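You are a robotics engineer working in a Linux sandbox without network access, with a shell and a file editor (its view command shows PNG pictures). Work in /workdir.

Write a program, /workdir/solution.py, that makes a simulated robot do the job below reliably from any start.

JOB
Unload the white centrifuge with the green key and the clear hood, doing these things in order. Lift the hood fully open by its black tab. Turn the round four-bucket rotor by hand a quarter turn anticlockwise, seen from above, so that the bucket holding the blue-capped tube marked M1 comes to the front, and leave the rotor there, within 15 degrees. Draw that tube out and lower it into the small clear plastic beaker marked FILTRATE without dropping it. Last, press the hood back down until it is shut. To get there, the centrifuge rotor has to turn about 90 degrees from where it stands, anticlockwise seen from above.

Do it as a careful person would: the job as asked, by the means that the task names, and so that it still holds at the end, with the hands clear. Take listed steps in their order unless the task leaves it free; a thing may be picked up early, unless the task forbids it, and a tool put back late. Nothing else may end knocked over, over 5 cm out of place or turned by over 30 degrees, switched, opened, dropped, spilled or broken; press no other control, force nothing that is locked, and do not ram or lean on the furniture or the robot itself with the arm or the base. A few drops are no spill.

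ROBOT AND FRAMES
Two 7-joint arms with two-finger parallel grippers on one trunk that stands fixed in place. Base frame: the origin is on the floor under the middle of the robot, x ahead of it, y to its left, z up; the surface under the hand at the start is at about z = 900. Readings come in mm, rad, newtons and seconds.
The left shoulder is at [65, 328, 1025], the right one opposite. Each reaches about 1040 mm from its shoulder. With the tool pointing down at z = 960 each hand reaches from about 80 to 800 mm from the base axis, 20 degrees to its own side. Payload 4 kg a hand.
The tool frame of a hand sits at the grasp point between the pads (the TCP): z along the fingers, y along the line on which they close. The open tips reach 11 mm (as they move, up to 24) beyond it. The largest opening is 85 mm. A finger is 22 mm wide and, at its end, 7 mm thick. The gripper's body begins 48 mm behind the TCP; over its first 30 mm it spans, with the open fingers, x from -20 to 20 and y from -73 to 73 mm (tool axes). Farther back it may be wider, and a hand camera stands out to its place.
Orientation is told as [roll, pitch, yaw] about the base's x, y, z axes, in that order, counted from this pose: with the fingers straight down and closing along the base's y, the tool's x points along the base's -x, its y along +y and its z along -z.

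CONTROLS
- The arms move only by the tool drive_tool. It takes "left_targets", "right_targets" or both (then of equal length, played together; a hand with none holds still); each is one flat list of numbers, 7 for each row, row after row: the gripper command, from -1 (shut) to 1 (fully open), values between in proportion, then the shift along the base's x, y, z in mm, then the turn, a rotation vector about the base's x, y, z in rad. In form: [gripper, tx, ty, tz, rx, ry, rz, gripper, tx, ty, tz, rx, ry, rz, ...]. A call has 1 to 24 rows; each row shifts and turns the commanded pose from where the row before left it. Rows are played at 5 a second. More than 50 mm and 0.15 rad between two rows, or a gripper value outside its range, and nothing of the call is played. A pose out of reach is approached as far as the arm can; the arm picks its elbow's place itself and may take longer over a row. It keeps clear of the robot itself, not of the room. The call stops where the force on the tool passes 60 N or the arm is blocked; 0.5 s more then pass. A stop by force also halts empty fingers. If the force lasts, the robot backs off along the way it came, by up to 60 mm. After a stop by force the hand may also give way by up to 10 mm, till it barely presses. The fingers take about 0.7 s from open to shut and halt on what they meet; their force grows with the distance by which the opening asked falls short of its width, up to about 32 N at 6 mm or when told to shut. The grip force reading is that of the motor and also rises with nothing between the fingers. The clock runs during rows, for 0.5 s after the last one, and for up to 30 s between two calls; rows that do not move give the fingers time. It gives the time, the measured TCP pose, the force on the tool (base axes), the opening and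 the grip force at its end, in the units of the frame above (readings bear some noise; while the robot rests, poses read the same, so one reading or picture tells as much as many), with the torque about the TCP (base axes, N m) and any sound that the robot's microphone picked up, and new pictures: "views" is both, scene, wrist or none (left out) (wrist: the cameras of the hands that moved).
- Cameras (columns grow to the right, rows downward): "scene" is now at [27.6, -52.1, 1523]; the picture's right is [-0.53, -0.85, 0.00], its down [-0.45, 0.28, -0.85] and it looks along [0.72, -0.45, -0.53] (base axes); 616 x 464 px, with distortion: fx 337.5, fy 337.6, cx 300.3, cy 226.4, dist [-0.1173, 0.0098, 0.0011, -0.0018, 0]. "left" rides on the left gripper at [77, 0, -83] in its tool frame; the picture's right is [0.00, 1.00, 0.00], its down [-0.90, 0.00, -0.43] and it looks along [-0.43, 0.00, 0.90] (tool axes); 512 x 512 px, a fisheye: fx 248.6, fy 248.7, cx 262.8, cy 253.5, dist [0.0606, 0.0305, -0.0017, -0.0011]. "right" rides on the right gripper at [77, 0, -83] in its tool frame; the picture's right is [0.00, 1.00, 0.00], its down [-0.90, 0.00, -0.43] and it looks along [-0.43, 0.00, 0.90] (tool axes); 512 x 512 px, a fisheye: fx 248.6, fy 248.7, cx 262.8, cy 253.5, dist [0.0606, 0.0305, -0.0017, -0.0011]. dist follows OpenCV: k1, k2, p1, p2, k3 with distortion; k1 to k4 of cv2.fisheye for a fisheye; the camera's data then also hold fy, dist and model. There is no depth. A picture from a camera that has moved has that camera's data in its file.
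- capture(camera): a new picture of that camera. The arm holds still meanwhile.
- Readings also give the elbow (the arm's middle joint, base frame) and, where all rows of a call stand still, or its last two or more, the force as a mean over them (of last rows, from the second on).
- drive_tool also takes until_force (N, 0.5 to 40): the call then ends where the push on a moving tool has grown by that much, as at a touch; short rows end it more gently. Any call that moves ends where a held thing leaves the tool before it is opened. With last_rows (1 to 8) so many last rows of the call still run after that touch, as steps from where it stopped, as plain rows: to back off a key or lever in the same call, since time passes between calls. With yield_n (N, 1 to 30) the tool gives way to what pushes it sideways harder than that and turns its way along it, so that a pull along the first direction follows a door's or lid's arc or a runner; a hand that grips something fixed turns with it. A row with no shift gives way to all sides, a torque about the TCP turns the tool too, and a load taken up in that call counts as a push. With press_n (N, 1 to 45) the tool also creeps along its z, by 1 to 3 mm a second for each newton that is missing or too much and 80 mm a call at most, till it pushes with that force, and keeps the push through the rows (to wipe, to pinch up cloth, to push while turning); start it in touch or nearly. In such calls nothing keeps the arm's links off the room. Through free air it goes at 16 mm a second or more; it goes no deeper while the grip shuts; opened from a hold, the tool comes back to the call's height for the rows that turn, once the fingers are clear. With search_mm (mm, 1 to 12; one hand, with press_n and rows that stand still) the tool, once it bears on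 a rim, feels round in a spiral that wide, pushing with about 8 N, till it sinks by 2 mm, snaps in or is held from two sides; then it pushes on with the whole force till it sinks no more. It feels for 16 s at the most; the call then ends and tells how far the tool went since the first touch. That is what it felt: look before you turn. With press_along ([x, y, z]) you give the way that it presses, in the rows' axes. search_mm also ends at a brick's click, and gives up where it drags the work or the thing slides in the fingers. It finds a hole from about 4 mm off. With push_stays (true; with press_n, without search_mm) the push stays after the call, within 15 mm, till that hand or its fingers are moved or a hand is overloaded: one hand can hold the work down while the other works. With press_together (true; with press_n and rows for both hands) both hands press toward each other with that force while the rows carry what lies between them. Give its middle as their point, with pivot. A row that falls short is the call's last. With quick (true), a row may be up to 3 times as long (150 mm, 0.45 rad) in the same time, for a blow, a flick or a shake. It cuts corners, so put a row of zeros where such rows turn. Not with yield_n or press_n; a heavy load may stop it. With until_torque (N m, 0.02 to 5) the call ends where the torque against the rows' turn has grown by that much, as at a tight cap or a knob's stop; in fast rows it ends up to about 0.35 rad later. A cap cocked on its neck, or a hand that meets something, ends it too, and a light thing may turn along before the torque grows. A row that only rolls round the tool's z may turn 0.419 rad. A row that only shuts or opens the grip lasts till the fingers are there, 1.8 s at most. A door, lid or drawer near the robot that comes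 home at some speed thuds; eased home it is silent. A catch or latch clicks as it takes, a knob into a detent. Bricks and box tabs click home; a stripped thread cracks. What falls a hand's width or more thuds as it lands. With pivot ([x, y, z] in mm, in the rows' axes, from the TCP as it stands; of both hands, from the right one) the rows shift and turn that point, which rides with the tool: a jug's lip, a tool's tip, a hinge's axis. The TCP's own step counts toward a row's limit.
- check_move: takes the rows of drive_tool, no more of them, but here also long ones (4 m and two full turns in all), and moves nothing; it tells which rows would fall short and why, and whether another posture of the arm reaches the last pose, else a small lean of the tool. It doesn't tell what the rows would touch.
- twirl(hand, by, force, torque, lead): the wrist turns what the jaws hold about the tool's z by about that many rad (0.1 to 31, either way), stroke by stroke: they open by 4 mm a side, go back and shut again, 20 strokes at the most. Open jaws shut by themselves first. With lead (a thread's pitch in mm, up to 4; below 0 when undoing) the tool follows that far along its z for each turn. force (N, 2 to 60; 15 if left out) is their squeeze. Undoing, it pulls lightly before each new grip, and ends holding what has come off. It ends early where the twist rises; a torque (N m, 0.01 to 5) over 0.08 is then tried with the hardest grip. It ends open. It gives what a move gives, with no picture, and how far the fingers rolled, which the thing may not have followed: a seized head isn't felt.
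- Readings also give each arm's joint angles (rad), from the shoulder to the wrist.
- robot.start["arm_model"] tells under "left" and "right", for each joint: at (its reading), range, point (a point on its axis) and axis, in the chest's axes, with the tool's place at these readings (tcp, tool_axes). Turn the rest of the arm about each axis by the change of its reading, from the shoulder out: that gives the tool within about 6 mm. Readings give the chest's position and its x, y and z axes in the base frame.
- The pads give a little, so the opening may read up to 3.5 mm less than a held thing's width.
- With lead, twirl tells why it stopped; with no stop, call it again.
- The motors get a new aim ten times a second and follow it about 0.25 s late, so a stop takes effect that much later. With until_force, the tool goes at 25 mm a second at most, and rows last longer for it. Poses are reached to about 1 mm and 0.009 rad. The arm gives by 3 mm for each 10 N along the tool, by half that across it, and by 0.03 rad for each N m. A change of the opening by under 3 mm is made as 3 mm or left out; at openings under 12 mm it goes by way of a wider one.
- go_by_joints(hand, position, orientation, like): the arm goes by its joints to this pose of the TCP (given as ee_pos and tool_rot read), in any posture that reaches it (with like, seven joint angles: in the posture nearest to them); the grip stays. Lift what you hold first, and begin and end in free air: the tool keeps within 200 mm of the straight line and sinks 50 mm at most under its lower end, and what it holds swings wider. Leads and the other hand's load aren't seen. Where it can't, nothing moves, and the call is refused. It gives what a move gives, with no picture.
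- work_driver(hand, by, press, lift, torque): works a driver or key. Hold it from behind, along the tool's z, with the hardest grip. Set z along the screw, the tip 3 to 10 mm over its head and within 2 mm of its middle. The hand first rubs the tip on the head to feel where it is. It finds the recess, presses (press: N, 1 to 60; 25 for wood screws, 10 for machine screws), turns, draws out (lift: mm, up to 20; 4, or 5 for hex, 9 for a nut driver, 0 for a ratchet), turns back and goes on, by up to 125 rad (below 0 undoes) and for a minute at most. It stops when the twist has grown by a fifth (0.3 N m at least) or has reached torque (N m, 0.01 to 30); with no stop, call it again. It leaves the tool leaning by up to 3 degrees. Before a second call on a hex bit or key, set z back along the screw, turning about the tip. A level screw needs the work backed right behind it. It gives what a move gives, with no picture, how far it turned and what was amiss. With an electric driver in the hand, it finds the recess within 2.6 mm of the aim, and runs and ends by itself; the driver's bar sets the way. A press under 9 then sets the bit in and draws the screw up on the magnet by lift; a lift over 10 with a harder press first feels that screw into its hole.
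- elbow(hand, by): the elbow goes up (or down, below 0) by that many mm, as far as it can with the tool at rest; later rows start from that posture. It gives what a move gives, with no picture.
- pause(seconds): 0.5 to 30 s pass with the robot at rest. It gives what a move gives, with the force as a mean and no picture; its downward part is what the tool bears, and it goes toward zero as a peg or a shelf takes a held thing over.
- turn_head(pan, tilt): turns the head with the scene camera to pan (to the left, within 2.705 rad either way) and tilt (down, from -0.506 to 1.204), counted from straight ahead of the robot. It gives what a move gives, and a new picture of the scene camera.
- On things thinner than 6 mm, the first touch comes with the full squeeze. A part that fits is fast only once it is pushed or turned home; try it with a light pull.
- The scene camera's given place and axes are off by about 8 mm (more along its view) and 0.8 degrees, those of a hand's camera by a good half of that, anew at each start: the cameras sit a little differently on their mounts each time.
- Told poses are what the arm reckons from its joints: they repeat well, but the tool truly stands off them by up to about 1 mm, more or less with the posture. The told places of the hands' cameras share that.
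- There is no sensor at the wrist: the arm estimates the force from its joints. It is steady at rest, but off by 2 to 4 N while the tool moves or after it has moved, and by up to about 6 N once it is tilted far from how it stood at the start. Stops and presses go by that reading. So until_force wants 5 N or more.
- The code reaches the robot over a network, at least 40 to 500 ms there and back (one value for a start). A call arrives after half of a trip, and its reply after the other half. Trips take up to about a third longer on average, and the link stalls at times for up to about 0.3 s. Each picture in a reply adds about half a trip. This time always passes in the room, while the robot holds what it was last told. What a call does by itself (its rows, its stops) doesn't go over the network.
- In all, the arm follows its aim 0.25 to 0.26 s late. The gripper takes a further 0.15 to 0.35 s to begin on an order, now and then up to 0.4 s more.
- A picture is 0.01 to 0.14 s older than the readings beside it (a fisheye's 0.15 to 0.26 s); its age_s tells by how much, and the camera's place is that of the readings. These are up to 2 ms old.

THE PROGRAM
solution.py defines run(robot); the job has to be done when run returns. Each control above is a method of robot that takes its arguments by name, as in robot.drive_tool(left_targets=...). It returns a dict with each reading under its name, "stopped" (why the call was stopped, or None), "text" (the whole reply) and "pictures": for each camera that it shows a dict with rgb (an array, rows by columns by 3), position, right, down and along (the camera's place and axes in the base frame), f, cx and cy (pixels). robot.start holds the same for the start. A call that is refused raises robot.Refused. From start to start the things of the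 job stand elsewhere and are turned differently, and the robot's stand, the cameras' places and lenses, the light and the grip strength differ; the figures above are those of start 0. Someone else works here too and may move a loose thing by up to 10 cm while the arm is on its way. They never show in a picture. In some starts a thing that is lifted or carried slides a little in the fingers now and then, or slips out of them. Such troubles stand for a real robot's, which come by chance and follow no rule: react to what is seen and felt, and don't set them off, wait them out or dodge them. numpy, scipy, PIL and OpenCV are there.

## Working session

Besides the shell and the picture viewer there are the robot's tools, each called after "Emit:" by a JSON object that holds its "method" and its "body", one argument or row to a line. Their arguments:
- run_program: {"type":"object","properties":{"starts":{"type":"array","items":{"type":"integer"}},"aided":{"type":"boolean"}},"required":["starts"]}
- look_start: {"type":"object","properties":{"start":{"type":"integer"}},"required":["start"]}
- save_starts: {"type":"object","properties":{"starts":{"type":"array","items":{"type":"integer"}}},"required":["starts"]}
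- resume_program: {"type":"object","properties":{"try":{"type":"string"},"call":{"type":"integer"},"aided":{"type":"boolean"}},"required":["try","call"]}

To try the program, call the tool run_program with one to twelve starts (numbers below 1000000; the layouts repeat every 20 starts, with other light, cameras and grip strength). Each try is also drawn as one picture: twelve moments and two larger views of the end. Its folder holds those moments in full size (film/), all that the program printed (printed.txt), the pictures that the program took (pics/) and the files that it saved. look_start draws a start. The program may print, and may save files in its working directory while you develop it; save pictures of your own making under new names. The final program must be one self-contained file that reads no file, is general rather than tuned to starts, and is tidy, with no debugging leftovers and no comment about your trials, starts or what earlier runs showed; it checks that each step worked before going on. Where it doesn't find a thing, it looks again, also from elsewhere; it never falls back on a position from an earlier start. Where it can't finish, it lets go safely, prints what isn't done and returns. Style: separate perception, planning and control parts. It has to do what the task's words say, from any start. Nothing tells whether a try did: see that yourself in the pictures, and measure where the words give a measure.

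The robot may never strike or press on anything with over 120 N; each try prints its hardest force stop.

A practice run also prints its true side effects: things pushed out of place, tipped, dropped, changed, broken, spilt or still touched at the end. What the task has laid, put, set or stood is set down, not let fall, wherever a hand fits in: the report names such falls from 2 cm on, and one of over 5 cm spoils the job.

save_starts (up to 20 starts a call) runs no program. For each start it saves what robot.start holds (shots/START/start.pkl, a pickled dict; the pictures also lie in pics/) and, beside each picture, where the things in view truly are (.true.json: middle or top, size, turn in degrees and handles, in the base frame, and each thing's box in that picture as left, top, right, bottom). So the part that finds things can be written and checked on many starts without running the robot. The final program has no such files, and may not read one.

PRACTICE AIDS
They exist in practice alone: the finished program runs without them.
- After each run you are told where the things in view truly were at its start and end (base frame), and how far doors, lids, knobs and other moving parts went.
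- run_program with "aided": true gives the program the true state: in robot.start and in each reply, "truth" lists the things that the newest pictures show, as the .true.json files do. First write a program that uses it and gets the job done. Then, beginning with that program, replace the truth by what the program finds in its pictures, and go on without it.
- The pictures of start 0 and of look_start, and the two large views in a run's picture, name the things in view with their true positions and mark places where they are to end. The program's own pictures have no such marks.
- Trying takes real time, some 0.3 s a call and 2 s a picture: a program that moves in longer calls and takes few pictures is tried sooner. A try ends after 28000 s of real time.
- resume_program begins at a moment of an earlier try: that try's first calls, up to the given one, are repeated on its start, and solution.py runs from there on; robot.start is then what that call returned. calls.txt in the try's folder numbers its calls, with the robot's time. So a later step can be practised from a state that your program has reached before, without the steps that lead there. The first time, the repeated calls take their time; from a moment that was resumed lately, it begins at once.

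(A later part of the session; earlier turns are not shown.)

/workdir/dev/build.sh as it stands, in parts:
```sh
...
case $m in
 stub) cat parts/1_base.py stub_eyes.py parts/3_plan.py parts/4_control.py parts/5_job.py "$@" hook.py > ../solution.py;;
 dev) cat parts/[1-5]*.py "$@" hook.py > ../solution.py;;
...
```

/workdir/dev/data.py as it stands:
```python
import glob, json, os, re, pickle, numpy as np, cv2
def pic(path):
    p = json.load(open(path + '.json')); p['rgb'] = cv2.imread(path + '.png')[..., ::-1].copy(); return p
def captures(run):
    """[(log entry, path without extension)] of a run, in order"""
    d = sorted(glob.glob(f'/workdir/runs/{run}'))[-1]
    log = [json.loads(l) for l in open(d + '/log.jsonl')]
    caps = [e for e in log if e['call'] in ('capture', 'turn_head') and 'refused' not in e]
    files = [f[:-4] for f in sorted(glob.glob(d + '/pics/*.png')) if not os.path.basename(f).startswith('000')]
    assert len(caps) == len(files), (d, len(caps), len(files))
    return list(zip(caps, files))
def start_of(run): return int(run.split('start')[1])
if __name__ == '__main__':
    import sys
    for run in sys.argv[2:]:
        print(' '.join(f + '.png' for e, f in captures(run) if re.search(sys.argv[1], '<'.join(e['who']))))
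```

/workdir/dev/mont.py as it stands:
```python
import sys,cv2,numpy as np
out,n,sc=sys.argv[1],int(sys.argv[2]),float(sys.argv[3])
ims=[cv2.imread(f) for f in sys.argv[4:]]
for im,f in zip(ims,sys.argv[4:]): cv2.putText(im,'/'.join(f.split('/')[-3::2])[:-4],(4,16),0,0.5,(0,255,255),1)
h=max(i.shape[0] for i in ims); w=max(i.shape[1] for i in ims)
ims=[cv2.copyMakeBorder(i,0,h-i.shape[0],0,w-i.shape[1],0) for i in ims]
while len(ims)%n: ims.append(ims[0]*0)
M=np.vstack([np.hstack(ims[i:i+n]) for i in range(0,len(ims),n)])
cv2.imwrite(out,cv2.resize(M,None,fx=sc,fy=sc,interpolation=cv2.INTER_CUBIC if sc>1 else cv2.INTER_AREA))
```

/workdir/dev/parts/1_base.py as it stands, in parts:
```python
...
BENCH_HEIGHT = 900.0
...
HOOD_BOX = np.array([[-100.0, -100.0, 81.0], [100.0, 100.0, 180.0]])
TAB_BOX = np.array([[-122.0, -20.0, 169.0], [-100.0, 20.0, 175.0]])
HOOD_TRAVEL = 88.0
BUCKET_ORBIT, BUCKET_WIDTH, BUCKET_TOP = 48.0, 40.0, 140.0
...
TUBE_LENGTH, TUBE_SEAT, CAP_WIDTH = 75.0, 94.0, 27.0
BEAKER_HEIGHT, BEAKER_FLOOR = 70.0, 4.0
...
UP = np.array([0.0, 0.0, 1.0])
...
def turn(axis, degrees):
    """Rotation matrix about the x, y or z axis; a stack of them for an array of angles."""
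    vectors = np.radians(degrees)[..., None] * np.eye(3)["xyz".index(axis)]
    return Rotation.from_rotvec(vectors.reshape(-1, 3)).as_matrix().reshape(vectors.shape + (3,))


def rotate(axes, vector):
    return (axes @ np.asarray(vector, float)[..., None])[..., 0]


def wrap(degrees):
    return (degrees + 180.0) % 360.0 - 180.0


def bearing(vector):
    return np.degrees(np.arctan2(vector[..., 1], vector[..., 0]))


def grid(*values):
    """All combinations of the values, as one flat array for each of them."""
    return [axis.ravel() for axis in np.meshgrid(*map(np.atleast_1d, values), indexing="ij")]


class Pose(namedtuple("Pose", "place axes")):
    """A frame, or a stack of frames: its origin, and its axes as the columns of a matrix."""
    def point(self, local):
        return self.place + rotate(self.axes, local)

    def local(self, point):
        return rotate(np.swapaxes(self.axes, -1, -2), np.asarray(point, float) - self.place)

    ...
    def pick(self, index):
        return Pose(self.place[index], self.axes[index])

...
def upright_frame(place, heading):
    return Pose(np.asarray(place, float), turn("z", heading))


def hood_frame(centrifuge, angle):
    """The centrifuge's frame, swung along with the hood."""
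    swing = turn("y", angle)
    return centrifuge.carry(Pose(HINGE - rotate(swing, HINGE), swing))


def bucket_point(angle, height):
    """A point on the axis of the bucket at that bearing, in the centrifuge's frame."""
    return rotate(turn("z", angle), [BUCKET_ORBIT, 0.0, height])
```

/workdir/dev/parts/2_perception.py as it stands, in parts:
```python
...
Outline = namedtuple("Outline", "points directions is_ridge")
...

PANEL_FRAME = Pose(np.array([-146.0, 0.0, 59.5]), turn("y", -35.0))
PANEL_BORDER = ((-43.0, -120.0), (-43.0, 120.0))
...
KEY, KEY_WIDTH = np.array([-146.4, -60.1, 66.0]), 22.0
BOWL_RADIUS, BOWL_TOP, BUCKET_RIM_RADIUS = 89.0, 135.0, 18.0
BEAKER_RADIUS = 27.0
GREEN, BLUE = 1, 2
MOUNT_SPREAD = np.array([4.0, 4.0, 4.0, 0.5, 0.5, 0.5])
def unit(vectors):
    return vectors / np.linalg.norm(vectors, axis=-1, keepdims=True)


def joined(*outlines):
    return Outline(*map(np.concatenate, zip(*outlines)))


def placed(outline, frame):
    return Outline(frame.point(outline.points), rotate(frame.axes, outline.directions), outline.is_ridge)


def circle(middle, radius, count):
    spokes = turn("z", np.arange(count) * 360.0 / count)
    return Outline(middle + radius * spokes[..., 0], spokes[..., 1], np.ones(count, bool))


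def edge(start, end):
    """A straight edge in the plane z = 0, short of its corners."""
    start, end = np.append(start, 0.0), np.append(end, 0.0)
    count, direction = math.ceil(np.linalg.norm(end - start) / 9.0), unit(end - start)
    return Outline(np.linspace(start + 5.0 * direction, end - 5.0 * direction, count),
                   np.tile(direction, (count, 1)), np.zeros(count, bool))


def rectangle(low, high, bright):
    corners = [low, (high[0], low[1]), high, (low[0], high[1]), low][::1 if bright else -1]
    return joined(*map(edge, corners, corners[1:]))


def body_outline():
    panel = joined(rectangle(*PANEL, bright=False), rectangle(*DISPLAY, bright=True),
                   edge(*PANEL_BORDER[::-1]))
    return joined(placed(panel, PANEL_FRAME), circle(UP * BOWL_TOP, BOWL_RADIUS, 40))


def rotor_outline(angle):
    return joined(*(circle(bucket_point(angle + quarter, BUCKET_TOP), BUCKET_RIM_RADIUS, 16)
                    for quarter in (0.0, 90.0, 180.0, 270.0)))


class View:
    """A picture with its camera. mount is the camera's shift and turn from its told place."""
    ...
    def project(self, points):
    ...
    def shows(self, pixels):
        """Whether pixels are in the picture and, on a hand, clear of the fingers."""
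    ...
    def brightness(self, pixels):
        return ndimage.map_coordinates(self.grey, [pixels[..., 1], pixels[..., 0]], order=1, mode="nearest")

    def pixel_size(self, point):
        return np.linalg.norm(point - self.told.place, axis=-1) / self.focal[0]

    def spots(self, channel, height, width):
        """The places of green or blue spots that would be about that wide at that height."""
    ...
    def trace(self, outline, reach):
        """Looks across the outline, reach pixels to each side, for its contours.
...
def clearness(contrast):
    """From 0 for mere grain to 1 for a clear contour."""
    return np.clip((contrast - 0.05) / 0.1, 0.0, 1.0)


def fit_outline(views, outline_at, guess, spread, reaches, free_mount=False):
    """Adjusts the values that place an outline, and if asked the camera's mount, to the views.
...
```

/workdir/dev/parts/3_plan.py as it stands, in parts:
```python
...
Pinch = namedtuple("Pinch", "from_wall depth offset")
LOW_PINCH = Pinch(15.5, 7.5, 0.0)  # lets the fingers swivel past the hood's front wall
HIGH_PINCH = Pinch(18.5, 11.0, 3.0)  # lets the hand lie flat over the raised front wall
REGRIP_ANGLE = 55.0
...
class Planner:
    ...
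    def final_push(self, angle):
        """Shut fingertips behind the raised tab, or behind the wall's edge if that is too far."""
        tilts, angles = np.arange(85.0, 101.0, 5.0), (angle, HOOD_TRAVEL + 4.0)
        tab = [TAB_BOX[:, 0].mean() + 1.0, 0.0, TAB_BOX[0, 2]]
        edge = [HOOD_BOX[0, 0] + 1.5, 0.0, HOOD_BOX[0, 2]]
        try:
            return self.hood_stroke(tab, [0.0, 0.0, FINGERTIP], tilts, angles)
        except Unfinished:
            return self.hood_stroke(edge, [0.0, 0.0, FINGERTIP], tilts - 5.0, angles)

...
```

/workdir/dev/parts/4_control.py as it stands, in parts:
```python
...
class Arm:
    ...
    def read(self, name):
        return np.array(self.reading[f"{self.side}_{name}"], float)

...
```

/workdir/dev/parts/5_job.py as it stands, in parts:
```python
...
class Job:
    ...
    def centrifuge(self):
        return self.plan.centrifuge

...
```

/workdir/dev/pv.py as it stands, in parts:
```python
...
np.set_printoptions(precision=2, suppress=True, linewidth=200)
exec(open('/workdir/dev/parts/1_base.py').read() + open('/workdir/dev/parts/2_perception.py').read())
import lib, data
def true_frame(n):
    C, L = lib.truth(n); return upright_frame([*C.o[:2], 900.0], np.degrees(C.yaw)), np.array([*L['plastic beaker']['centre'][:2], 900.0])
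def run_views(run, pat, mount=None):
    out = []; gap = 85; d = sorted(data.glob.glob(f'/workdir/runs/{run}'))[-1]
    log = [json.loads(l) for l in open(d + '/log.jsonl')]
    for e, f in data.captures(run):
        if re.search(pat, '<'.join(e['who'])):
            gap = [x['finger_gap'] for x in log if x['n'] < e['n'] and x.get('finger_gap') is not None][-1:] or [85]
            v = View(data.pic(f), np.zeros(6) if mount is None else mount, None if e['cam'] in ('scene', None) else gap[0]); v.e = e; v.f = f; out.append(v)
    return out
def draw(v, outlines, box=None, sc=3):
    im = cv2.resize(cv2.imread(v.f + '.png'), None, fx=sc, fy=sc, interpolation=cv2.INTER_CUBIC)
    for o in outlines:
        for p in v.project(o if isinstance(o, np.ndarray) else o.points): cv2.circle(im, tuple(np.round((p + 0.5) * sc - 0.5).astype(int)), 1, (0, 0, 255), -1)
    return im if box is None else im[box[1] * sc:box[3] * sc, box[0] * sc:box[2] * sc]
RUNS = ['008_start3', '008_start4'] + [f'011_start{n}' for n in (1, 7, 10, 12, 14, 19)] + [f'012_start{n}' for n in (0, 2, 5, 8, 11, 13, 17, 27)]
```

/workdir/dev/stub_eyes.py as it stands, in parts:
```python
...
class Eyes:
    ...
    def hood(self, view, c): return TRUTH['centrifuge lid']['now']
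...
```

View /workdir/tmp/m.png

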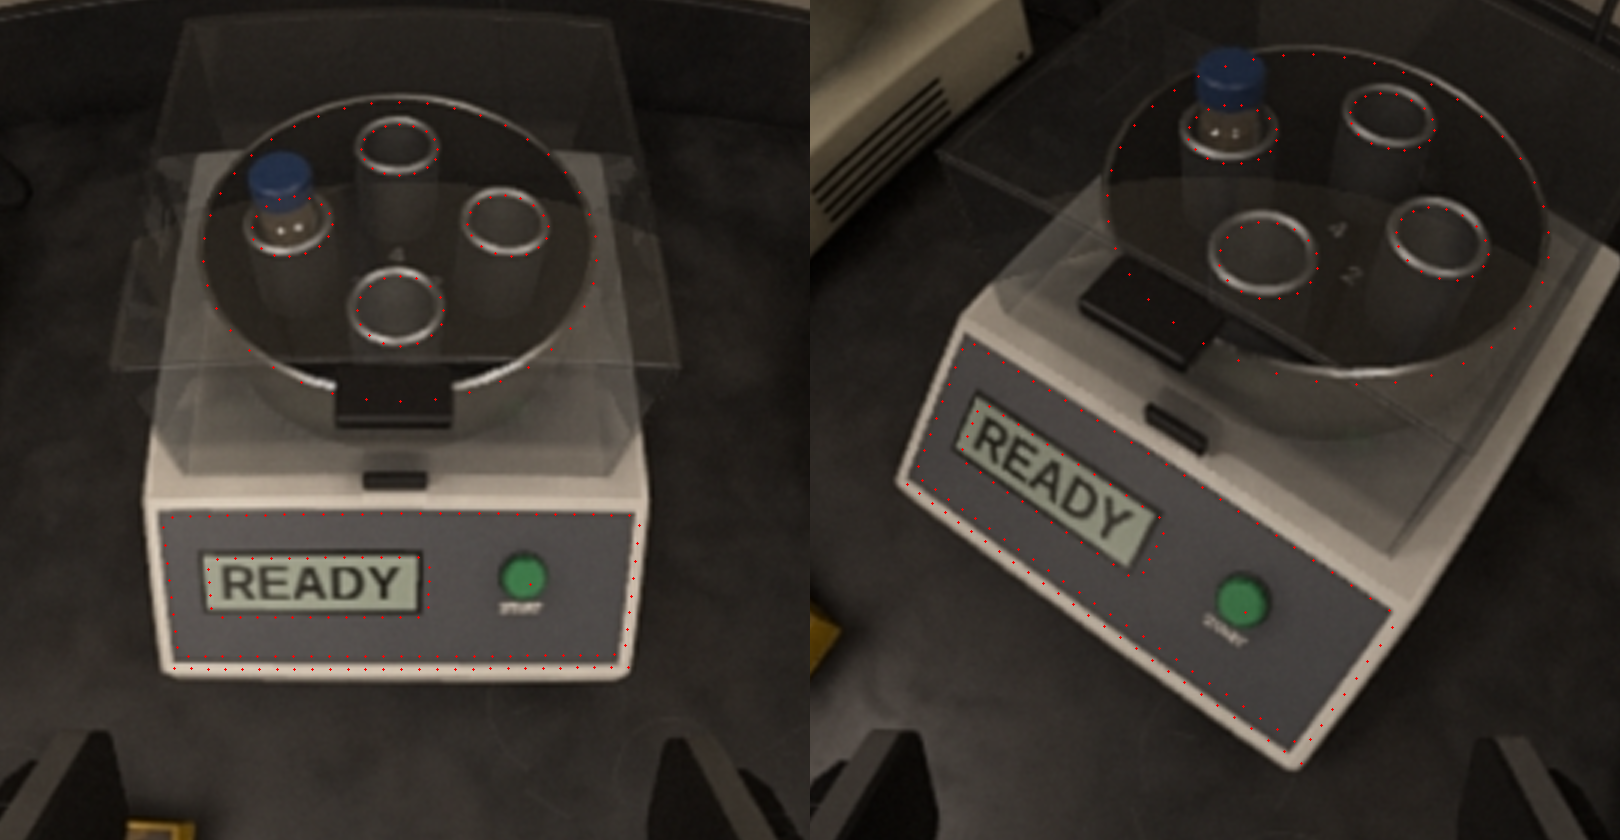

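```bash
cd /workdir/dev; cat > t2.py <<'EOF'
from pv import *
import time
names='z slope px0 px1 py dx0 dx1 dy0 dy1 bowlr bowlz ringr ringz orbit'.split()
m0=np.array([59.5,35,-38,37,111,-14,14,-10,92,89,135,18,140,48.]); ms=np.array([3,3,3,3,3,3,3,3,3,3,3,2,3,.3])
def model(m,ang):
    F=Pose(np.array([-146.,0,m[0]]),turn('y',-m[1]))
    def e(a,b,n):
        a,b=np.append(a,0.),np.append(b,0.); d=unit(b-a); return Outline(np.linspace(a+5*d,b-5*d,n),np.tile(d,(n,1)),np.zeros(n,bool))
    def rect(lo,hi,br,ns):
        c=[lo,(hi[0],lo[1]),hi,(lo[0],hi[1]),lo][::1 if br else -1]; return joined(*map(e,c,c[1:],ns))
    pan=joined(rect((m[2],-m[4]),(m[3],m[4]),False,(20,8,20,8)),rect((m[5],m[7]),(m[6],m[8]),True,(4,11,4,11)))
    return joined(placed(pan,F),circle(UP*m[10],m[9],40),*(circle(rotate(turn('z',ang+q),[m[13],0,m[12]]),m[11],16) for q in (0.,90,180,270)))
D=[]
for run in RUNS:
    C,_=true_frame(data.start_of(run)); vs=run_views(run,'find_centr')
    D.append([C,vs,np.zeros(9)])
m=m0.copy()
def frame(C,x): return upright_frame(C.place+x[6:9],C.heading)
for reach in (5,3,2,1.5,1.5):
    T=[]
    for C,vs,x in D:
        o=placed(model(m,90.),frame(C,x))
        for v in vs: v.mount=x[:6]
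        T.append([v.trace(o,reach) for v in vs])
    def res_run(k,m,x):
        C,vs,_=D[k]; p=frame(C,x).point(model(m,90.).points); r=[]
        for v,(f,n,c,s) in zip(vs,T[k]):
            v.mount=x[:6]; r.append(np.sum((v.project(p)-f)*n,-1)*clearness(c)*s)
        return np.concatenate(r)
    for it in range(4):
        n=len(m)+9*len(D); H=np.zeros((n,n)); g=np.zeros(n); rms=[]
        for k in range(len(D)):
            x=D[k][2]; r=res_run(k,m,x); z=np.r_[m,x]
            J=np.array([(res_run(k,(z+d)[:len(m)],(z+d)[len(m):])-r)/.01 for d in np.eye(len(z))*.01]).T
            w=1/(1+(r/.5)**2)/.6**2; idx=np.r_[np.arange(len(m)),len(m)+9*k+np.arange(9)]
            H[np.ix_(idx,idx)]+=J.T@(J*w[:,None]); g[idx]+=J.T@(w*r); rms.append(np.median(np.abs(r[r!=0])))
        sp=np.r_[ms,np.tile(np.r_[MOUNT_SPREAD,.6,.6,.5],len(D))]; z=np.r_[m-m0,np.concatenate([d[2] for d in D])]
        dz=-np.linalg.solve(H+np.diag(sp**-2.),g+z/sp**2); m=m+dz[:len(m)]
        for k in range(len(D)): D[k][2]=D[k][2]+dz[len(m)+9*k:][:9]
    print(reach,dict(zip(names,m.round(1).tolist())),np.mean(rms).round(3))
for r,d in zip(RUNS,D): print(r,d[2])
print(np.mean([d[2] for d in D],0))
# key centre
K=[]
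for C,vs,x in D:
    for v in vs: v.mount=x[:6]
    for h in (62,66,70):
        P=np.array([frame(C,x).local(min(v.spots(GREEN,900+h,22.),key=lambda p:np.linalg.norm(p-C.point(KEY)))) for v in vs]); K.append((h,*P.mean(0)[:2],P.std(0)[:2].sum()))
K=np.array(K)
for h in (62,66,70): print(K[K[:,0]==h].mean(0))
EOF
time python3 t2.py
```

```text
5 {'z': 57.3, 'slope': 34.0, 'px0': -41.2, 'px1': 36.8, 'py': 111.8, 'dx0': -12.4, 'dx1': 14.1, 'dy0': -10.3, 'dy1': 90.7, 'bowlr': 88.7, 'bowlz': 135.0, 'ringr': 17.7, 'ringz': 138.8, 'orbit': 48.2} 0.267
3 {'z': 56.5, 'slope': 33.8, 'px0': -41.2, 'px1': 36.8, 'py': 111.8, 'dx0': -12.4, 'dx1': 14.1, 'dy0': -10.2, 'dy1': 90.7, 'bowlr': 88.7, 'bowlz': 134.3, 'ringr': 17.9, 'ringz': 138.1, 'orbit': 48.2} 0.108
2 {'z': 56.6, 'slope': 33.8, 'px0': -41.1, 'px1': 36.8, 'py': 111.8, 'dx0': -12.4, 'dx1': 14.1, 'dy0': -10.2, 'dy1': 90.7, 'bowlr': 88.7, 'bowlz': 134.4, 'ringr': 17.9, 'ringz': 138.2, 'orbit': 48.2} 0.094
1.5 {'z': 56.6, 'slope': 33.8, 'px0': -41.1, 'px1': 36.8, 'py': 111.8, 'dx0': -12.4, 'dx1': 14.1, 'dy0': -10.2, 'dy1': 90.7, 'bowlr': 88.7, 'bowlz': 134.4, 'ringr': 17.9, 'ringz': 138.2, 'orbit': 48.2} 0.094
1.5 {'z': 56.6, 'slope': 33.8, 'px0': -41.1, 'px1': 36.8, 'py': 111.8, 'dx0': -12.4, 'dx1': 14.1, 'dy0': -10.2, 'dy1': 90.7, 'bowlr': 88.7, 'bowlz': 134.4, 'ringr': 17.9, 'ringz': 138.2, 'orbit': 48.2} 0.093
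008_start3 [ -1.34  -1.82 -11.8   -0.09   0.13   0.05  -0.69  -2.27  -0.19]
008_start4 [-1.04 -3.24  4.34 -0.05  0.06 -0.16  0.57 -0.35  0.07]
011_start1 [-3.02 -2.33 -6.33 -0.42  0.17 -0.01 -0.01  0.2  -0.25]
011_start7 [ 1.66 -2.71 -4.18 -0.33 -0.16  0.21 -0.02 -0.13 -0.06]
011_start10 [-2.03  2.03  5.1   0.07  0.03 -0.17  0.63  0.81  0.06]
011_start12 [-3.73  3.16  5.15  0.17 -0.38 -0.4   0.85  1.41  0.22]
011_start14 [ 1.36 -0.31  1.6   0.28  0.13  0.63 -0.41 -1.33 -0.34]
011_start19 [-1.   -0.15  7.19  0.26  0.14  0.21  0.33 -0.28  0.47]
012_start0 [-0.28 -2.21  4.49 -0.53 -0.06 -0.01 -1.93 -0.94  0.15]
012_start2 [-2.63  3.11 -0.3  -0.56  0.16 -0.09 -0.02 -0.48 -0.  ]
012_start5 [ 2.53  3.08 -0.14  0.29 -0.5  -0.04 -0.89  0.92  0.09]
012_start8 [ 2.61  3.17  4.06  0.21 -0.12 -0.49 -0.04  1.34  0.07]
012_start11 [ 8.63 -2.25 -8.13 -0.47  0.31 -0.02  0.27  1.22 -0.24]
012_start13 [  1.12  -4.45 -12.18  -0.4   -0.37   0.45  -2.22  -0.62  -0.15]
012_start17 [ 4.81 -0.13 -7.71 -0.51  0.09  0.1  -0.6   0.99  0.  ]
012_start27 [ 0.74  0.94 -2.91 -0.23 -0.04 -0.17  0.77  0.08 -0.05]
[ 0.53 -0.26 -1.36 -0.14 -0.02  0.   -0.21  0.04 -0.01]
[  62.   -143.28  -60.22    0.28]
[  66.   -144.21  -59.46    1.  ]
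[  70.   -145.14  -58.69    2.02]
real	0m10.027s
user	0m9.563s
sys	0m0.361s
```

```bash
cd /workdir/dev; sed -i 's/^MOUNT_SPREAD = .*/MOUNT_SPREAD = np.array([3.0, 3.0, 7.0, 0.35, 0.35, 0.35])/' parts/2_perception.py
python3 - <<'EOF'
s=open('t2.py').read()
s=s.replace("ringz orbit'","ringz orbit br bz'").replace("18,140,48.])","18,140,48.,27,69.4])").replace("2,3,.3])","2,3,.3,2,.3])")
s=s.replace("def model(m,ang):","def model(m,ang,B):").replace("for q in (0.,90,180,270)))","for q in (0.,90,180,270)),circle(B+UP*m[15],m[14],40))")
s=s.replace("C,_=true_frame(data.start_of(run)); vs=run_views(run,'find_centr')","C,B=true_frame(data.start_of(run)); vs=run_views(run,'find_'); vs[0].B=C.local(B)")
s=s.replace("model(m,90.)","model(m,90.,vs[0].B)").replace("for v in vs]); K","for v in vs[:3]]); K").replace("(62,66,70)","(62,64,66)").replace("(5,3,2,1.5,1.5)","(6,4,3,2,1.5)").replace("    print(reach","    reach==1.5 and print(reach").replace("for r,d in zip(RUNS,D): print(r,d[2])","print(np.std([d[2] for d in D],0))")
open('t2.py','w').write(s)
EOF
python3 t2.py
```

```text
1.5 {'z': 56.7, 'slope': 33.5, 'px0': -40.7, 'px1': 37.0, 'py': 111.8, 'dx0': -12.0, 'dx1': 14.5, 'dy0': -10.1, 'dy1': 90.8, 'bowlr': 88.6, 'bowlz': 135.0, 'ringr': 17.9, 'ringz': 138.8, 'orbit': 48.1, 'br': 27.8, 'bz': 70.1} 0.117
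[3.02 2.52 6.23 0.32 0.24 0.27 0.87 1.04 0.35]
[ 0.75 -0.43 -1.68 -0.13 -0.07 -0.01 -0.34  0.05  0.12]
[  62.   -142.87  -60.28    0.38]
[  64.   -143.34  -59.89    0.38]
[  66.   -143.8   -59.51    0.84]
```

```bash
cd /workdir/dev; python3 - <<'EOF'
p='parts/2_perception.py'; s=open(p).read()
old=s[s.index('PANEL_FRAME ='):s.index('GREEN, BLUE')]
s=s.replace(old,'''PANEL_FRAME = Pose(np.array([-146.3, 0.0, 57.0]), turn("y", -33.5))
PANEL = ((-40.7, -111.8), (37.0, 111.8))
DISPLAY = ((-12.0, -10.1), (14.5, 90.8))
KEY, KEY_WIDTH = np.array([-143.3, -60.0, 63.0]), 20.0
BOWL_RADIUS, BOWL_TOP = 88.6, 135.0
RING_RADIUS, RING_HEIGHT = 17.9, 139.0  # the middle of a bucket's bright rim
BEAKER_RADIUS = 27.8
''')
s=s.replace('''    panel = joined(rectangle(*PANEL, bright=False), rectangle(*DISPLAY, bright=True),
                   edge(*PANEL_BORDER[::-1]))
''','''    panel = joined(rectangle(*PANEL, bright=False), rectangle(*DISPLAY, bright=True))
''')
s=s.replace("bucket_point(angle + quarter, BUCKET_TOP), BUCKET_RIM_RADIUS, 16)","bucket_point(angle + quarter, RING_HEIGHT), RING_RADIUS, 16)")
s+='''def centrifuge_fit(views, guess, spread, reaches, rotor_angle=None, free_mount=False):
    """Fits the centrifuge's x, y, z and heading, and the rotor's angle if a guess is given."""
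    body = body_outline()

    def outline_at(values):
        outline = body if rotor_angle is None else joined(body, rotor_outline(values[4]))
        return placed(outline, upright_frame(values[:3], values[3]))

    fit = fit_outline(views, outline_at, np.array([*guess.place, guess.heading, rotor_angle or 0.0]),
                      np.array([*spread, 10.0]), reaches, free_mount)
    return upright_frame(fit.values[:3], fit.values[3]), fit.values[4], fit.support


def spot_centrifuge(views):
    """The centrifuge's rough frame, from a green key with the panel and the bowl around it."""
    body, axes = body_outline(), turn("z", np.arange(0.0, 360.0, 1.5))
    best, best_score = None, 0.4
    for view in views:
        for key in view.spots(GREEN, BENCH_HEIGHT + KEY[2], KEY_WIDTH)[:12]:
            frames = Pose(key - rotate(axes, KEY), axes)
            _, _, contrast, in_sight = view.trace(placed(body, frames.pick(np.s_[:, None])), 1.5)
            guess = frames.pick(np.argmax(np.sum(clearness(contrast) * in_sight, axis=1)))
            frame, _, _ = centrifuge_fit([view], guess, (10.0, 10.0, 8.0, 4.0), (4.0, 2.0, 1.0))
            _, _, contrast, in_sight = view.trace(placed(body, frame), 0.5)
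            score = np.mean(clearness(contrast) * in_sight)
            DEBUG.append(round(score, 2))
            if score > best_score:
                best, best_score = frame, score
    return best


def tube_bearing(view, centrifuge):
    """The rough bearing of the blue cap in the rotor, or None."""
    cap_height = centrifuge.place[2] + TUBE_SEAT + TUBE_LENGTH - 5.0
    for cap in map(centrifuge.local, view.spots(BLUE, cap_height, CAP_WIDTH)):
        if abs(np.linalg.norm(cap[:2]) - BUCKET_ORBIT) < 12.0:
            return float(bearing(cap))
    return None


def survey_centrifuge(views, rough):
    """The centrifuge's exact frame and the hand camera's mount, from views of several sides."""
    rough, _, _ = centrifuge_fit(views, rough, (8.0, 8.0, 2.0, 3.0), (9.0, 5.0, 3.0), None, True)
    angles = [angle for angle in (tube_bearing(view, rough) for view in views) if angle is not None]
    level = upright_frame([*rough.place[:2], BENCH_HEIGHT], rough.heading)
    frame, _, support = centrifuge_fit(views, level, (8.0, 8.0, 2.0, 3.0), (6.0, 3.0, 1.5, 1.5),
                                       angles[0] if angles else None, True)
    DEBUG.append(round(support, 2))
    return frame if support > 0.6 else None


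def tab_clearness(view, hood):
    """How well a dark patch in the view fits the tab of a hood that stands like that."""
    corners = view.project(hood.point(np.stack(grid(*TAB_BOX.T), -1)))
    hull = cv2.convexHull(corners.astype(np.float32))[:, 0].astype(float)
    sides = np.roll(hull, -1, axis=0) - hull
    pixels = hull + np.linspace(0.15, 0.85, 6)[:, None, None] * sides
    outward = unit(sides)[:, ::-1] * [1.0, -1.0]
    inner, outer = view.brightness(pixels - 1.2 * outward), view.brightness(pixels + 1.2 * outward)
    contrast = np.tanh(4.0 * (outer - inner) / (outer + 15.0)) * view.shows(pixels)
    return np.average(contrast.mean(axis=0), weights=np.linalg.norm(sides, axis=1))


def hood_angle(view, centrifuge):
    """The hood's angle from where its black tab is seen, or None."""
    angles = np.arange(-2.0, HOOD_TRAVEL + 2.0, 0.25)
    scores = [tab_clearness(view, hood_frame(centrifuge, angle)) for angle in angles]
    k = np.argmax(scores); DEBUG.append((angles[k], round(max(scores), 2), round(max(s for a, s in zip(angles, scores) if abs(a - angles[k]) > 7), 2)))
    return float(angles[np.argmax(scores)]) if max(scores) > 0.4 else None


def beaker_candidates(view, middle, reach):
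    """Places on the bench, best first, over which the view shows a ring like the beaker's rim."""
    step = max(view.pixel_size(middle) * 0.6, 1.0)
    flank = 2.2 * view.pixel_size(middle)
    margin = math.ceil((BEAKER_RADIUS + flank) / step)
    offsets = step * np.arange(-math.ceil(reach / step) - margin, math.ceil(reach / step) + margin + 1)
    places = middle + np.stack(np.meshgrid(offsets, offsets, [0.0], indexing="ij"), -1)[:, :, 0]
    pixels = view.project(places + UP * BEAKER_HEIGHT)
    top_view = np.where(view.shows(pixels), view.brightness(pixels), np.nan).astype(np.float32)
    inner = len(offsets) - 2 * margin

    def moved(shift):
        row, column = margin + np.round(shift[:2] / step).astype(int)
        return top_view[row:row + inner, column:column + inner]

    spokes, scores = turn("z", np.arange(0.0, 360.0, 10.0))[..., 0], 0.0
    for spoke in spokes:
        inside, rim, outside = (moved(spoke * (BEAKER_RADIUS + each)) for each in (-flank, 0.0, flank))
        contrast = (rim - np.maximum(inside, outside)) / (rim + 15.0)
        scores = scores + np.nan_to_num(clearness(contrast)) / len(spokes)
    peaks = np.argwhere((scores == ndimage.maximum_filter(scores, margin)) & (scores > 0.3))
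    peaks = sorted(map(tuple, peaks), key=lambda peak: -scores[peak])[:6]
    return [(float(scores[peak]), places[margin:, margin:][peak]) for peak in peaks]


def beaker_fit(views, guess, loose_size=0.05):
    """Fits a rim over a place on the bench; its radius and height may stray by loose_size."""
    fit = fit_outline(views, lambda values: circle(values[:3], values[3], 48),
                      np.append(guess + UP * BEAKER_HEIGHT, BEAKER_RADIUS),
                      np.array([8.0, 8.0, 3.0 * loose_size, loose_size]), (3.0, 2.0, 1.0))
    return fit


DEBUG = []
'''
open(p,'w').write(s)
EOF
cat > t3.py <<'EOF'
from pv import *
import pickle,time
for n in range(40):
    st=pickle.load(open(f'/workdir/shots/{n}/start.pkl','rb')); C,B=true_frame(n); DEBUG.clear(); t=time.time()
    vs=[View(p,np.zeros(6),None if k=='scene' else 85) for k,p in st['pictures'].items()]
    f=spot_centrifuge(vs)
    out=[]
    for v,k in zip(vs,st['pictures']):
        c=beaker_candidates(v,C.point([-300,0,0]),600)
        out.append(k[0]+':'+' '.join(f"{s:.2f}{'*' if np.linalg.norm(p-B)<35 else ''}" for s,p in c[:4]))
    print(n,'-' if f is None else (C.local(f.place).round().astype(int).tolist(),round(wrap(f.heading-C.heading),1)),[float(x) for x in DEBUG],' '.join(out),round(time.time()-t,1))
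EOF
python3 t3.py
```

```text
0 ([3, 4, -7], 0.1) [0.6200000047683716, 0.25] s:0.95* 0.36 0.36 0.34 r:1.00* l: 1.2
1 ([-8, -1, -17], -1.1) [0.8899999856948853, 0.09000000357627869] s:0.93* 0.36 0.36 0.32 r: l:0.33 0.31 0.30 1.1
2 ([-2, -18, -14], -0.4) [0.8299999833106995, 0.3400000035762787] s:0.95* 0.41 0.41 0.40 r: l:0.31 0.31 1.0
3 ([10, -14, 9], -0.7) [0.8799999952316284, 0.49000000953674316] s:0.99* 0.41 0.38 0.36 r: l: 1.0
4 ([-22, -8, -12], -0.5) [0.8899999856948853, 0.0] s:0.91* 0.44 0.42 0.41 r:0.99* l: 1.1
5 ([12, -9, 15], 1.2) [0.8899999856948853, 0.25999999046325684] s:0.97* 0.41 0.37 0.37 r:0.61* l: 1.0
6 ([-2, 4, -6], 0.2) [0.8899999856948853, 0.23999999463558197, 0.0] s:1.00* 1.00* 1.00* 0.38 r:1.00* 1.00* l: 1.2
7 ([1, 8, 10], 0.2) [0.8700000047683716, 0.0, 0.09000000357627869] s:1.00* 1.00* 0.47 0.43 r: l: 1.0
8 ([1, 3, 1], 0.4) [0.8700000047683716, 0.0, 0.07999999821186066] s:0.88* 0.42 0.41 0.40 r: l:0.30 1.1
9 ([12, -11, -12], 0.1) [0.8799999952316284, 0.25] s:0.94* 0.42 0.39 0.39 r:1.00* 1.00* 1.00* l: 1.0
10 ([5, 4, -4], -0.2) [0.8799999952316284, 0.25] s:1.00* 0.42 0.37 0.36 r:1.00* 1.00* 1.00* l: 1.1
11 ([-23, -4, -22], 0.4) [0.8899999856948853, 0.28999999165534973, 0.0] s:1.00* 0.48 0.42 0.42 r:0.45* l: 1.0
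12 ([16, 0, -17], 0.6) [0.9300000071525574] s:0.97* 0.38 0.30 0.30 r: l:0.34 1.1
13 ([4, -5, 4], -0.0) [0.8899999856948853] s:1.00* 1.00* 0.38 0.37 r:0.94* l: 1.0
14 ([14, -1, 6], 0.0) [0.8899999856948853] s:0.91* 0.40 0.40 0.40 r: l: 0.9
15 ([6, 20, -19], 0.7) [0.9300000071525574, 0.25] s:1.00* 0.34 0.33 0.32 r:1.00* 1.00* 1.00* 1.00* l: 1.2
16 ([-1, 5, -2], -0.2) [0.8799999952316284, 0.25, 0.0] s:0.75* 0.41 0.38 0.37 r:0.99* l: 1.1
17 ([8, 11, 1], 0.2) [0.8899999856948853, 0.09000000357627869] s:1.00* 1.00* 1.00* 1.00* r:0.36 l:0.32 1.1
18 ([3, 2, 6], 0.9) [0.9200000166893005, 0.46000000834465027] s:0.90* 0.39 0.36 0.36 r: l:0.33 0.33 1.0
19 ([13, -7, -3], -0.2) [0.8799999952316284] s:0.94* 0.94* 0.38 0.36 r: l: 1.0
20 ([2, 7, 15], -0.2) [0.8600000143051147] s:0.66* 0.40 0.37 0.37 r:0.74* l: 1.1
21 ([-12, 1, 3], 0.0) [0.8999999761581421, 0.05999999865889549, 0.0] s:0.88* 0.41 0.40 0.40 r:0.33 0.33 l: 1.4
22 ([14, 3, -2], -0.2) [0.8799999952316284, 0.2199999988079071] s:1.00* 0.42 0.41 0.38 r: l:0.61* 0.61* 0.61* 1.2
23 ([-6, -2, -6], 0.6) [0.8700000047683716, 0.44999998807907104] s:0.93* 0.41 0.38 0.38 r: l:0.32 0.32 0.30 1.2
24 ([-4, -18, -6], -0.3) [0.8999999761581421, 0.25] s:0.59* 0.35 0.34 0.34 r:0.96* l: 1.4
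25 ([4, -20, 7], 0.6) [0.9200000166893005, 0.25] s:1.00* 0.46 0.46 0.44 r:0.61* 0.61* l: 1.1
26 ([-3, 7, -2], -0.6) [0.75] s:0.72* 0.45 0.43 0.39 r:0.97* l: 1.1
27 ([-4, 7, 14], -0.1) [0.8700000047683716, 0.09000000357627869] s:1.00* 1.00* 0.36 0.34 r: l: 1.2
28 ([9, 14, -12], 0.5) [0.8899999856948853, 0.10000000149011612] s:1.00* 1.00* 1.00* 0.42 r: l: 1.2
29 ([24, -11, 6], 0.0) [0.8899999856948853, 0.0] s:1.00* 0.40 0.38 0.37 r:1.00* 1.00* l: 1.3
30 ([7, -9, -3], 0.5) [0.7900000214576721, 0.25, 0.0] s:0.98* 0.37 0.34 0.34 r:0.51* l: 1.4
31 ([-12, 7, 1], 0.8) [0.8799999952316284] s:0.92* 0.35 0.32 0.31 r:0.39* 0.39* l: 1.3
32 ([7, -1, 1], -0.2) [0.8899999856948853] s:0.99* 0.40 0.38 0.37 r: l: 1.1
33 ([-29, 5, -16], -0.3) [0.8799999952316284, 0.27000001072883606, 0.0] s:1.00* 0.43 0.41 0.37 r:0.91* l: 1.3
34 ([-4, -4, 7], -0.2) [0.8999999761581421] s:0.88* 0.45 0.43 0.41 r: l:0.32 1.0
35 ([2, -14, -11], -0.3) [0.8600000143051147, 0.23999999463558197] s:0.91* 0.36 0.36 0.34 r:1.00* 1.00* l: 1.2
36 ([-3, 2, -4], -1.2) [0.8999999761581421, 0.27000001072883606] s:0.97* 0.37 0.37 0.35 r:1.00* l: 1.1
37 ([-9, -2, -15], -0.6) [0.8899999856948853, 0.07999999821186066] s:1.00* 1.00* 1.00* 0.38 r:0.33 0.33 l:0.30 1.2
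38 ([2, 4, 4], 0.7) [0.8600000143051147, 0.49000000953674316, 0.0] s:0.86* 0.38 0.36 0.34 r: l:0.34 1.0
39 ([2, 17, -15], 0.8) [0.8899999856948853] s:1.00* 1.00* 0.40 0.36 r: l:0.37 0.9
```

```bash
cd /workdir/dev; sed -i 's/np.nan_to_num(clearness(contrast)) \/ len(spokes)/np.nan_to_num(clearness(contrast) + 0.1 * contrast) \/ len(spokes)/; s/(10.0, 10.0, 8.0, 4.0), (4.0, 2.0, 1.0)/(10.0, 10.0, 2.0, 4.0), (4.0, 2.0, 1.0)/' parts/2_perception.py
cat > t4.py <<'EOF'
from pv import *
import time
E=[]
for run in RUNS:
    C,B=true_frame(data.start_of(run)); DEBUG.clear(); t=time.time()
    vs=run_views(run,'find_centr'); r=spot_centrifuge(vs[:1]); f=survey_centrifuge(vs,r); m=vs[0].mount
    e=np.r_[C.local(f.place),wrap(f.heading-C.heading)]; E.append(e)
    s=f"{run[4:]:8} {e.round(1)} sup {DEBUG[-1]:.2f} "
    v=run_views(run,'find_beak',m)[0]; c=beaker_candidates(v,B+[20,10,0],150); b=beaker_fit([v],c[0][1])
    s+=f"beaker {(b.values[:2]-B[:2]).round(1)} {b.support:.2f} rotor"
    for v in run_views(run,'turn_rotor',m)[:4]:
        a=tube_bearing(v,f); g,a2,sup=centrifuge_fit([v],f,(1.5,1.5,.3,.5),(5,2,1),a)
        s+=f" {a-90-v.e['rotor']:.0f}/{a2-90-v.e['rotor']:.1f}"
    s+=f" {sup:.2f} {(g.place-v.e['axis'])[:2].round(1)} hood"
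    for v in run_views(run,'_hood',m)[:5]:
        hood_angle(v,f); a,sc,s2=DEBUG[-1]; s+=f" {v.e['lid']:.0f}:{a-v.e['lid']:.1f}({sc*100:.0f},{s2*100:.0f})"
    print(s)
print(np.mean(E,0),np.std(E,0))
EOF
time python3 t4.py
```

```text
start3   [-2.2 -0.9 -0.8  0.2] sup 0.88 beaker [-1.6 -2.7] 1.00 rotor 1/-0.0 0/0.0 -1/0.0 -0/0.0 0.89 [-1.2 -2.3] hood 76:0.9(93,45) 75:0.8(93,46) -0:45.5(37,37) -0:53.0(41,41)
start4   [ 0.8  0.  -0.1 -0.1] sup 0.90 beaker [ 0.6 -0.4] 1.00 rotor 1/0.0 1/-0.1 0/0.1 0.89 [ 0.2 -0.6] hood 76:0.8(98,50) 75:1.1(97,41) -0:45.2(45,40) -0:52.8(42,37)
start1   [ 0.1  0.  -2.  -0.1] sup 0.90 beaker [0.6 0.7] 1.00 rotor 3/0.0 2/-0.0 -0/0.0 0.89 [-0.1  1.1] hood 73:1.2(98,38) 78:1.5(98,38) 78:1.7(98,40) -0:0.0(84,63)
start7   [ 0.   0.  -0.5  0.1] sup 0.89 beaker [ 0.3 -0.3] 1.00 rotor -0/0.0 -0/-0.0 1/0.1 0/-0.0 0.90 [-0.  -0.3] hood 73:0.9(97,42) 78:2.2(97,48)
start10  [-0.   1.   0.5 -0.1] sup 0.89 beaker [0.3 1. ] 1.00 rotor 2/-0.0 1/-0.0 -1/0.0 0.89 [0.5 0.5] hood 73:0.9(96,45) 78:1.4(97,36) 77:1.5(97,44) -0:0.2(76,72)
start12  [ 1.   1.3  0.4 -0.1] sup 0.89 beaker [1.1 0.7] 1.00 rotor 1/0.0 1/0.0 -360/-359.9 0.89 [1.3 1.7] hood 72:1.0(97,48) 78:1.5(96,39) 77:1.2(96,48) -0:29.2(75,73)
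start14  [ 0.  -0.8 -1.7  0.5] sup 0.88 beaker [-0.4 -1.8] 1.00 rotor 1/-0.1 1/0.0 1/0.0 0.89 [-0.3 -1.3] hood 74:1.3(95,42) 78:1.5(80,35) 78:2.0(80,52) 61:0.9(81,47) -0:0.0(79,62)
start19  [ 0.3 -0.7  1.4 -0.1] sup 0.88 beaker [ 0.7 -0.4] 1.00 rotor 0/0.0 0/-0.0 0/-0.1 -0/0.1 0.89 [ 0.5 -0.7] hood 69:0.6(96,46) 78:1.6(95,33) 77:0.6(96,42) 60:0.5(95,38) -0:0.2(79,75)
start0   [-0.7 -2.3  0.1 -0.1] sup 0.89 beaker [-2.1 -0.9] 1.00 rotor 1/0.1 1/-0.1 -1/0.0 0.89 [-1.2 -0.8] hood 72:0.6(96,43) 78:1.2(96,38) 78:1.2(96,41) -0:0.0(82,63)
start2   [-0.3 -0.3  0.1  0. ] sup 0.89 beaker [-0.2 -1. ] 1.00 rotor 1/0.0 1/0.0 0/0.1 0.89 [ 0.1 -0.5] hood 72:0.8(96,50) 78:1.8(96,50) 77:2.2(96,45) -0:0.0(79,69)
start5   [-1.3 -0.1  1.1 -0.2] sup 0.89 beaker [0.  1.2] 1.00 rotor 2/0.0 2/-0.1 0/0.0 0.90 [-0.9  0. ] hood 73:0.9(97,47) 79:1.0(97,42) 78:1.8(97,45) -0:0.0(81,53)
start8   [ 0.   0.6  0.4 -0.6] sup 0.89 beaker [-0.1  1.6] 1.00 rotor 2/0.0 2/0.0 0/0.1 0.89 [-0.1  0.1] hood 72:0.5(88,44) 78:1.3(95,44) 78:0.9(93,46) -0:0.0(74,74)
start11  [-0.7  1.1 -0.8 -0. ] sup 0.89 beaker [0.2 2.6] 1.00 rotor 1/-0.1 0/-0.1 0/0.0 0.89 [0.1 0.8] hood 72:0.9(96,48) 78:1.2(96,40) 77:1.5(96,44) -0:0.2(82,56)
start13  [-1.2 -1.9 -1.4  0.2] sup 0.90 beaker [-2.7 -0.4] 1.00 rotor 1/-0.1 0/0.0 -0/-0.1 0.89 [-2.1 -0.3] hood 72:1.0(97,46) 78:1.2(97,61) 77:1.0(97,68) -0:0.2(86,64)
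start17  [0.5 1.2 0.3 0.1] sup 0.88 beaker [-0.2  0.3] 1.00 rotor 1/0.1 1/0.0 -360/-360.0 0.88 [-0.7  1.4] hood 74:1.3(96,56) 77:1.3(93,42) 77:1.2(92,54) -0:0.0(80,55)
start27  [ 0.9 -0.2 -0.4 -0.2] sup 0.88 beaker [0.2 0.7] 1.00 rotor 1/-0.0 1/-0.1 1/-0.0 0.89 [1.3 0.2] hood 73:1.3(94,44) 78:1.3(94,45) 78:1.0(94,49) -0:0.0(76,60)
[-0.17 -0.11 -0.21 -0.02] [0.83 1.01 0.93 0.22]
real	0m14.824s
user	0m14.539s
sys	0m0.223s
```

```bash
cd /workdir/dev; cat > t5.py <<'EOF'
from pv import *
ims=[]
for run,k,angs in (('012_start2',1,None),('011_start14',1,None),('011_start14',3,None),('011_start12',3,(0,29.2)),('012_start8',3,(0,)),('008_start4',2,(0,45.2))):
    vs=run_views(run,'find_centr'); f=survey_centrifuge(vs,spot_centrifuge(vs[:1])); m=vs[0].mount
    v=run_views(run,'_hood',m)[k]; angs=angs or (v.e['lid'],)
    P=[hood_frame(f,a).point(np.stack(grid(*TAB_BOX.T),-1)) for a in angs]; c=v.project(np.concatenate(P)).mean(0).astype(int)
    if run=='008_start4': im=cv2.resize(draw(v,P,(c[0]-100,c[1]-100,c[0]+100,c[1]+100),2),(400,400))
    else: im=draw(v,P,(c[0]-40,c[1]-40,c[0]+40,c[1]+40),5)
    ims.append(np.clip(im*1.5,0,255))
cv2.imwrite('/workdir/tmp/m.png',np.vstack([np.hstack(ims[:3]),np.hstack(ims[3:])]))
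EOF
python3 t5.py
```

```text
[ WARN:0@2.686] global loadsave.cpp:1063 imwrite_ Unsupported depth image for selected encoder is fallbacked to CV_8U.
```

View /workdir/tmp/m.png

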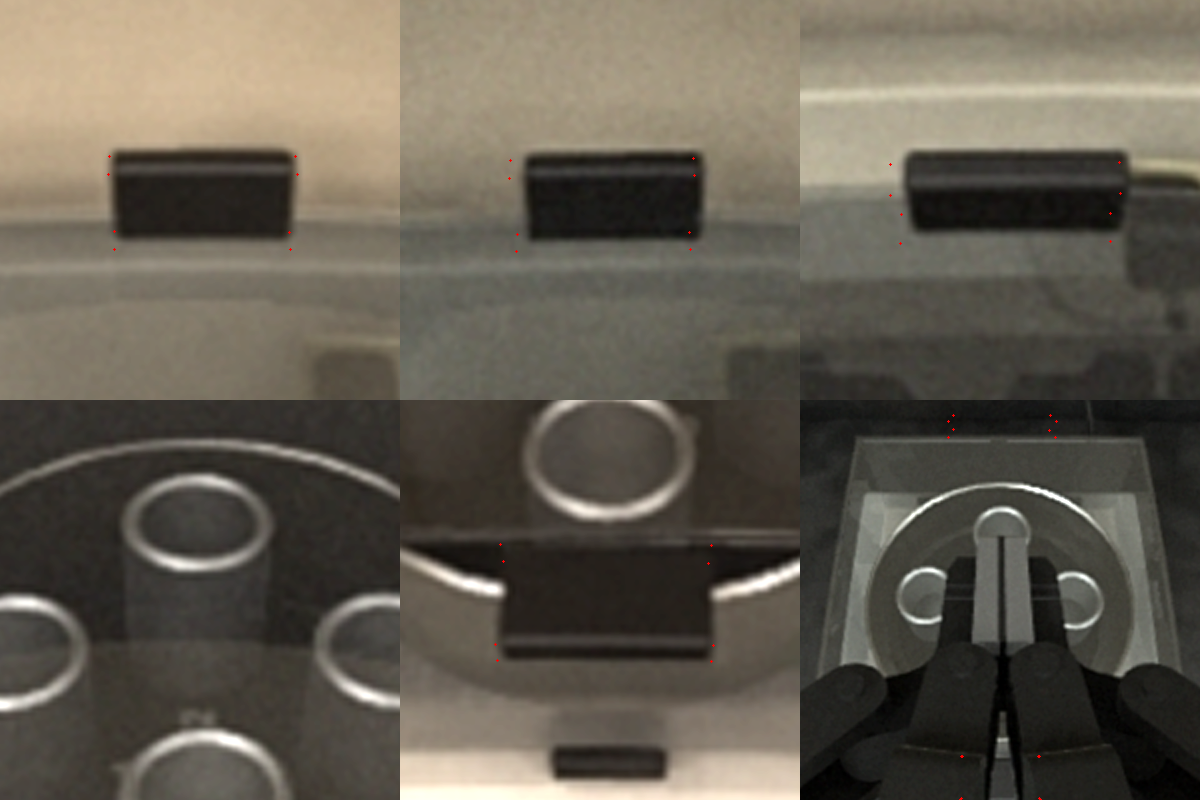

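```bash
cd /workdir/dev; python3 - <<'EOF'
p='parts/1_base.py'; s=open(p).read()
s=s.replace("TAB_BOX = np.array([[-122.0, -20.0, 169.0], [-100.0, 20.0, 175.0]])","TAB_BOX = np.array([[-123.0, -20.0, 169.0], [-103.0, 20.0, 175.0]])")
open(p,'w').write(s)
p='parts/3_plan.py'; s=open(p).read()
s=s.replace("Pinch(15.5, 7.5, 0.0)","Pinch(13.0, 7.5, 0.0)").replace("Pinch(18.5, 11.0, 3.0)","Pinch(15.5, 11.0, 3.0)").replace("TAB_BOX[:, 0].mean() + 1.0","TAB_BOX[:, 0].mean()")
open(p,'w').write(s)
p='parts/2_perception.py'; s=open(p).read()
s=s.replace('''    inner, outer = view.brightness(pixels - 1.2 * outward), view.brightness(pixels + 1.2 * outward)
''','''    middle = hull.mean(axis=0)
    interior = view.brightness(middle + np.array([0.2, 0.45, 0.7])[:, None, None, None] * (pixels - middle))
    inner = np.maximum(view.brightness(pixels - 1.2 * outward), interior.mean() + interior.std())
    outer = view.brightness(pixels + 1.2 * outward)
''').replace("if max(scores) > 0.4 else","if max(scores) > 0.45 else")
open(p,'w').write(s)
EOF
cat > t4.py <<'EOF'
from pv import *
for run in RUNS:
    vs=run_views(run,'find_centr'); f=survey_centrifuge(vs,spot_centrifuge(vs[:1])); m=vs[0].mount; s=run[4:]
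    for v in vs[:1]+run_views(run,'_hood',m)[:5]:
        hood_angle(v,f); a,sc,s2=DEBUG[-1]; s+=f" {v.e['lid']:.0f}:{a-v.e['lid']:.1f}({sc*100:.0f},{s2*100:.0f})"
    s+=' beaker'
    for v in run_views(run,'^(look_from<)?place_tube',m):
        B=np.array([*v.e['beaker'][:2],900.]); c=beaker_candidates(v,B+[5,5,0],130)
        if c: b=beaker_fit([v],c[0][1]); s+=f" {c[0][0]:.1f}/{b.support:.1f}/{np.linalg.norm(b.values[:2]-B[:2]):.0f}"
        else: s+=' -'
    if run>'012': print(s)
EOF
time python3 t4.py;  python3 mont.py /workdir/tmp/m.png 5 0.6 $(python3 data.py '^(look_from<)?place_tube' 012_start0 012_start8)
```

```text
start0 -0:31.8(58,56) 72:-0.2(94,25) 78:-0.3(95,28) 78:-0.2(95,22) -0:0.8(58,42) beaker 1.0/1.0/2 0.4/0.6/2 0.5/1.0/2 0.4/1.0/2 1.0/1.0/2
start2 -0:0.8(64,60) 72:-0.2(94,28) 78:0.0(95,28) 77:0.5(93,32) -0:0.8(49,35) beaker 1.0/1.0/1 0.5/0.6/1 0.6/1.0/1 0.5/1.0/1 1.0/1.0/1
start5 -0:0.8(64,54) 73:-0.3(95,37) 79:-0.5(96,22) 78:0.0(95,21) -0:0.5(58,48) beaker 1.0/1.0/1 0.5/0.7/1 0.6/1.0/1 0.5/1.0/1 1.0/1.0/1
start8 -0:0.8(60,59) 72:-0.2(83,19) 78:-0.2(91,26) 78:-0.6(90,20) -0:33.8(50,48) beaker 1.0/1.0/2 0.5/0.9/2 0.5/1.0/2 0.5/0.9/2 1.0/1.0/2
start11 -0:0.8(65,45) 72:-0.1(94,43) 78:-0.2(95,32) 77:0.2(96,27) -0:0.8(57,49) beaker 1.0/1.0/2 0.4/0.5/2 0.5/0.8/2 0.4/0.9/2 1.0/1.0/2
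start13 -0:0.8(65,43) 72:0.2(94,27) 78:0.0(96,52) 77:-0.3(96,67) -0:31.2(61,61) beaker 1.0/1.0/2 0.4/0.6/3 0.5/1.0/3 0.5/1.0/2 1.0/1.0/3
start17 -0:0.8(64,43) 74:0.1(95,24) 77:0.1(91,24) 77:0.2(88,45) -0:0.8(62,47) beaker 1.0/1.0/1 0.4/0.6/0 0.5/1.0/0 0.4/0.9/1 1.0/1.0/1
start27 -0:0.8(57,57) 73:0.3(94,25) 78:-0.2(93,25) 78:-0.5(93,26) -0:0.5(51,41) beaker 1.0/1.0/1 0.3/0.7/1 0.5/1.0/1 0.5/1.0/1 1.0/1.0/0
real	0m16.235s
user	0m16.148s
sys	0m0.162s
```

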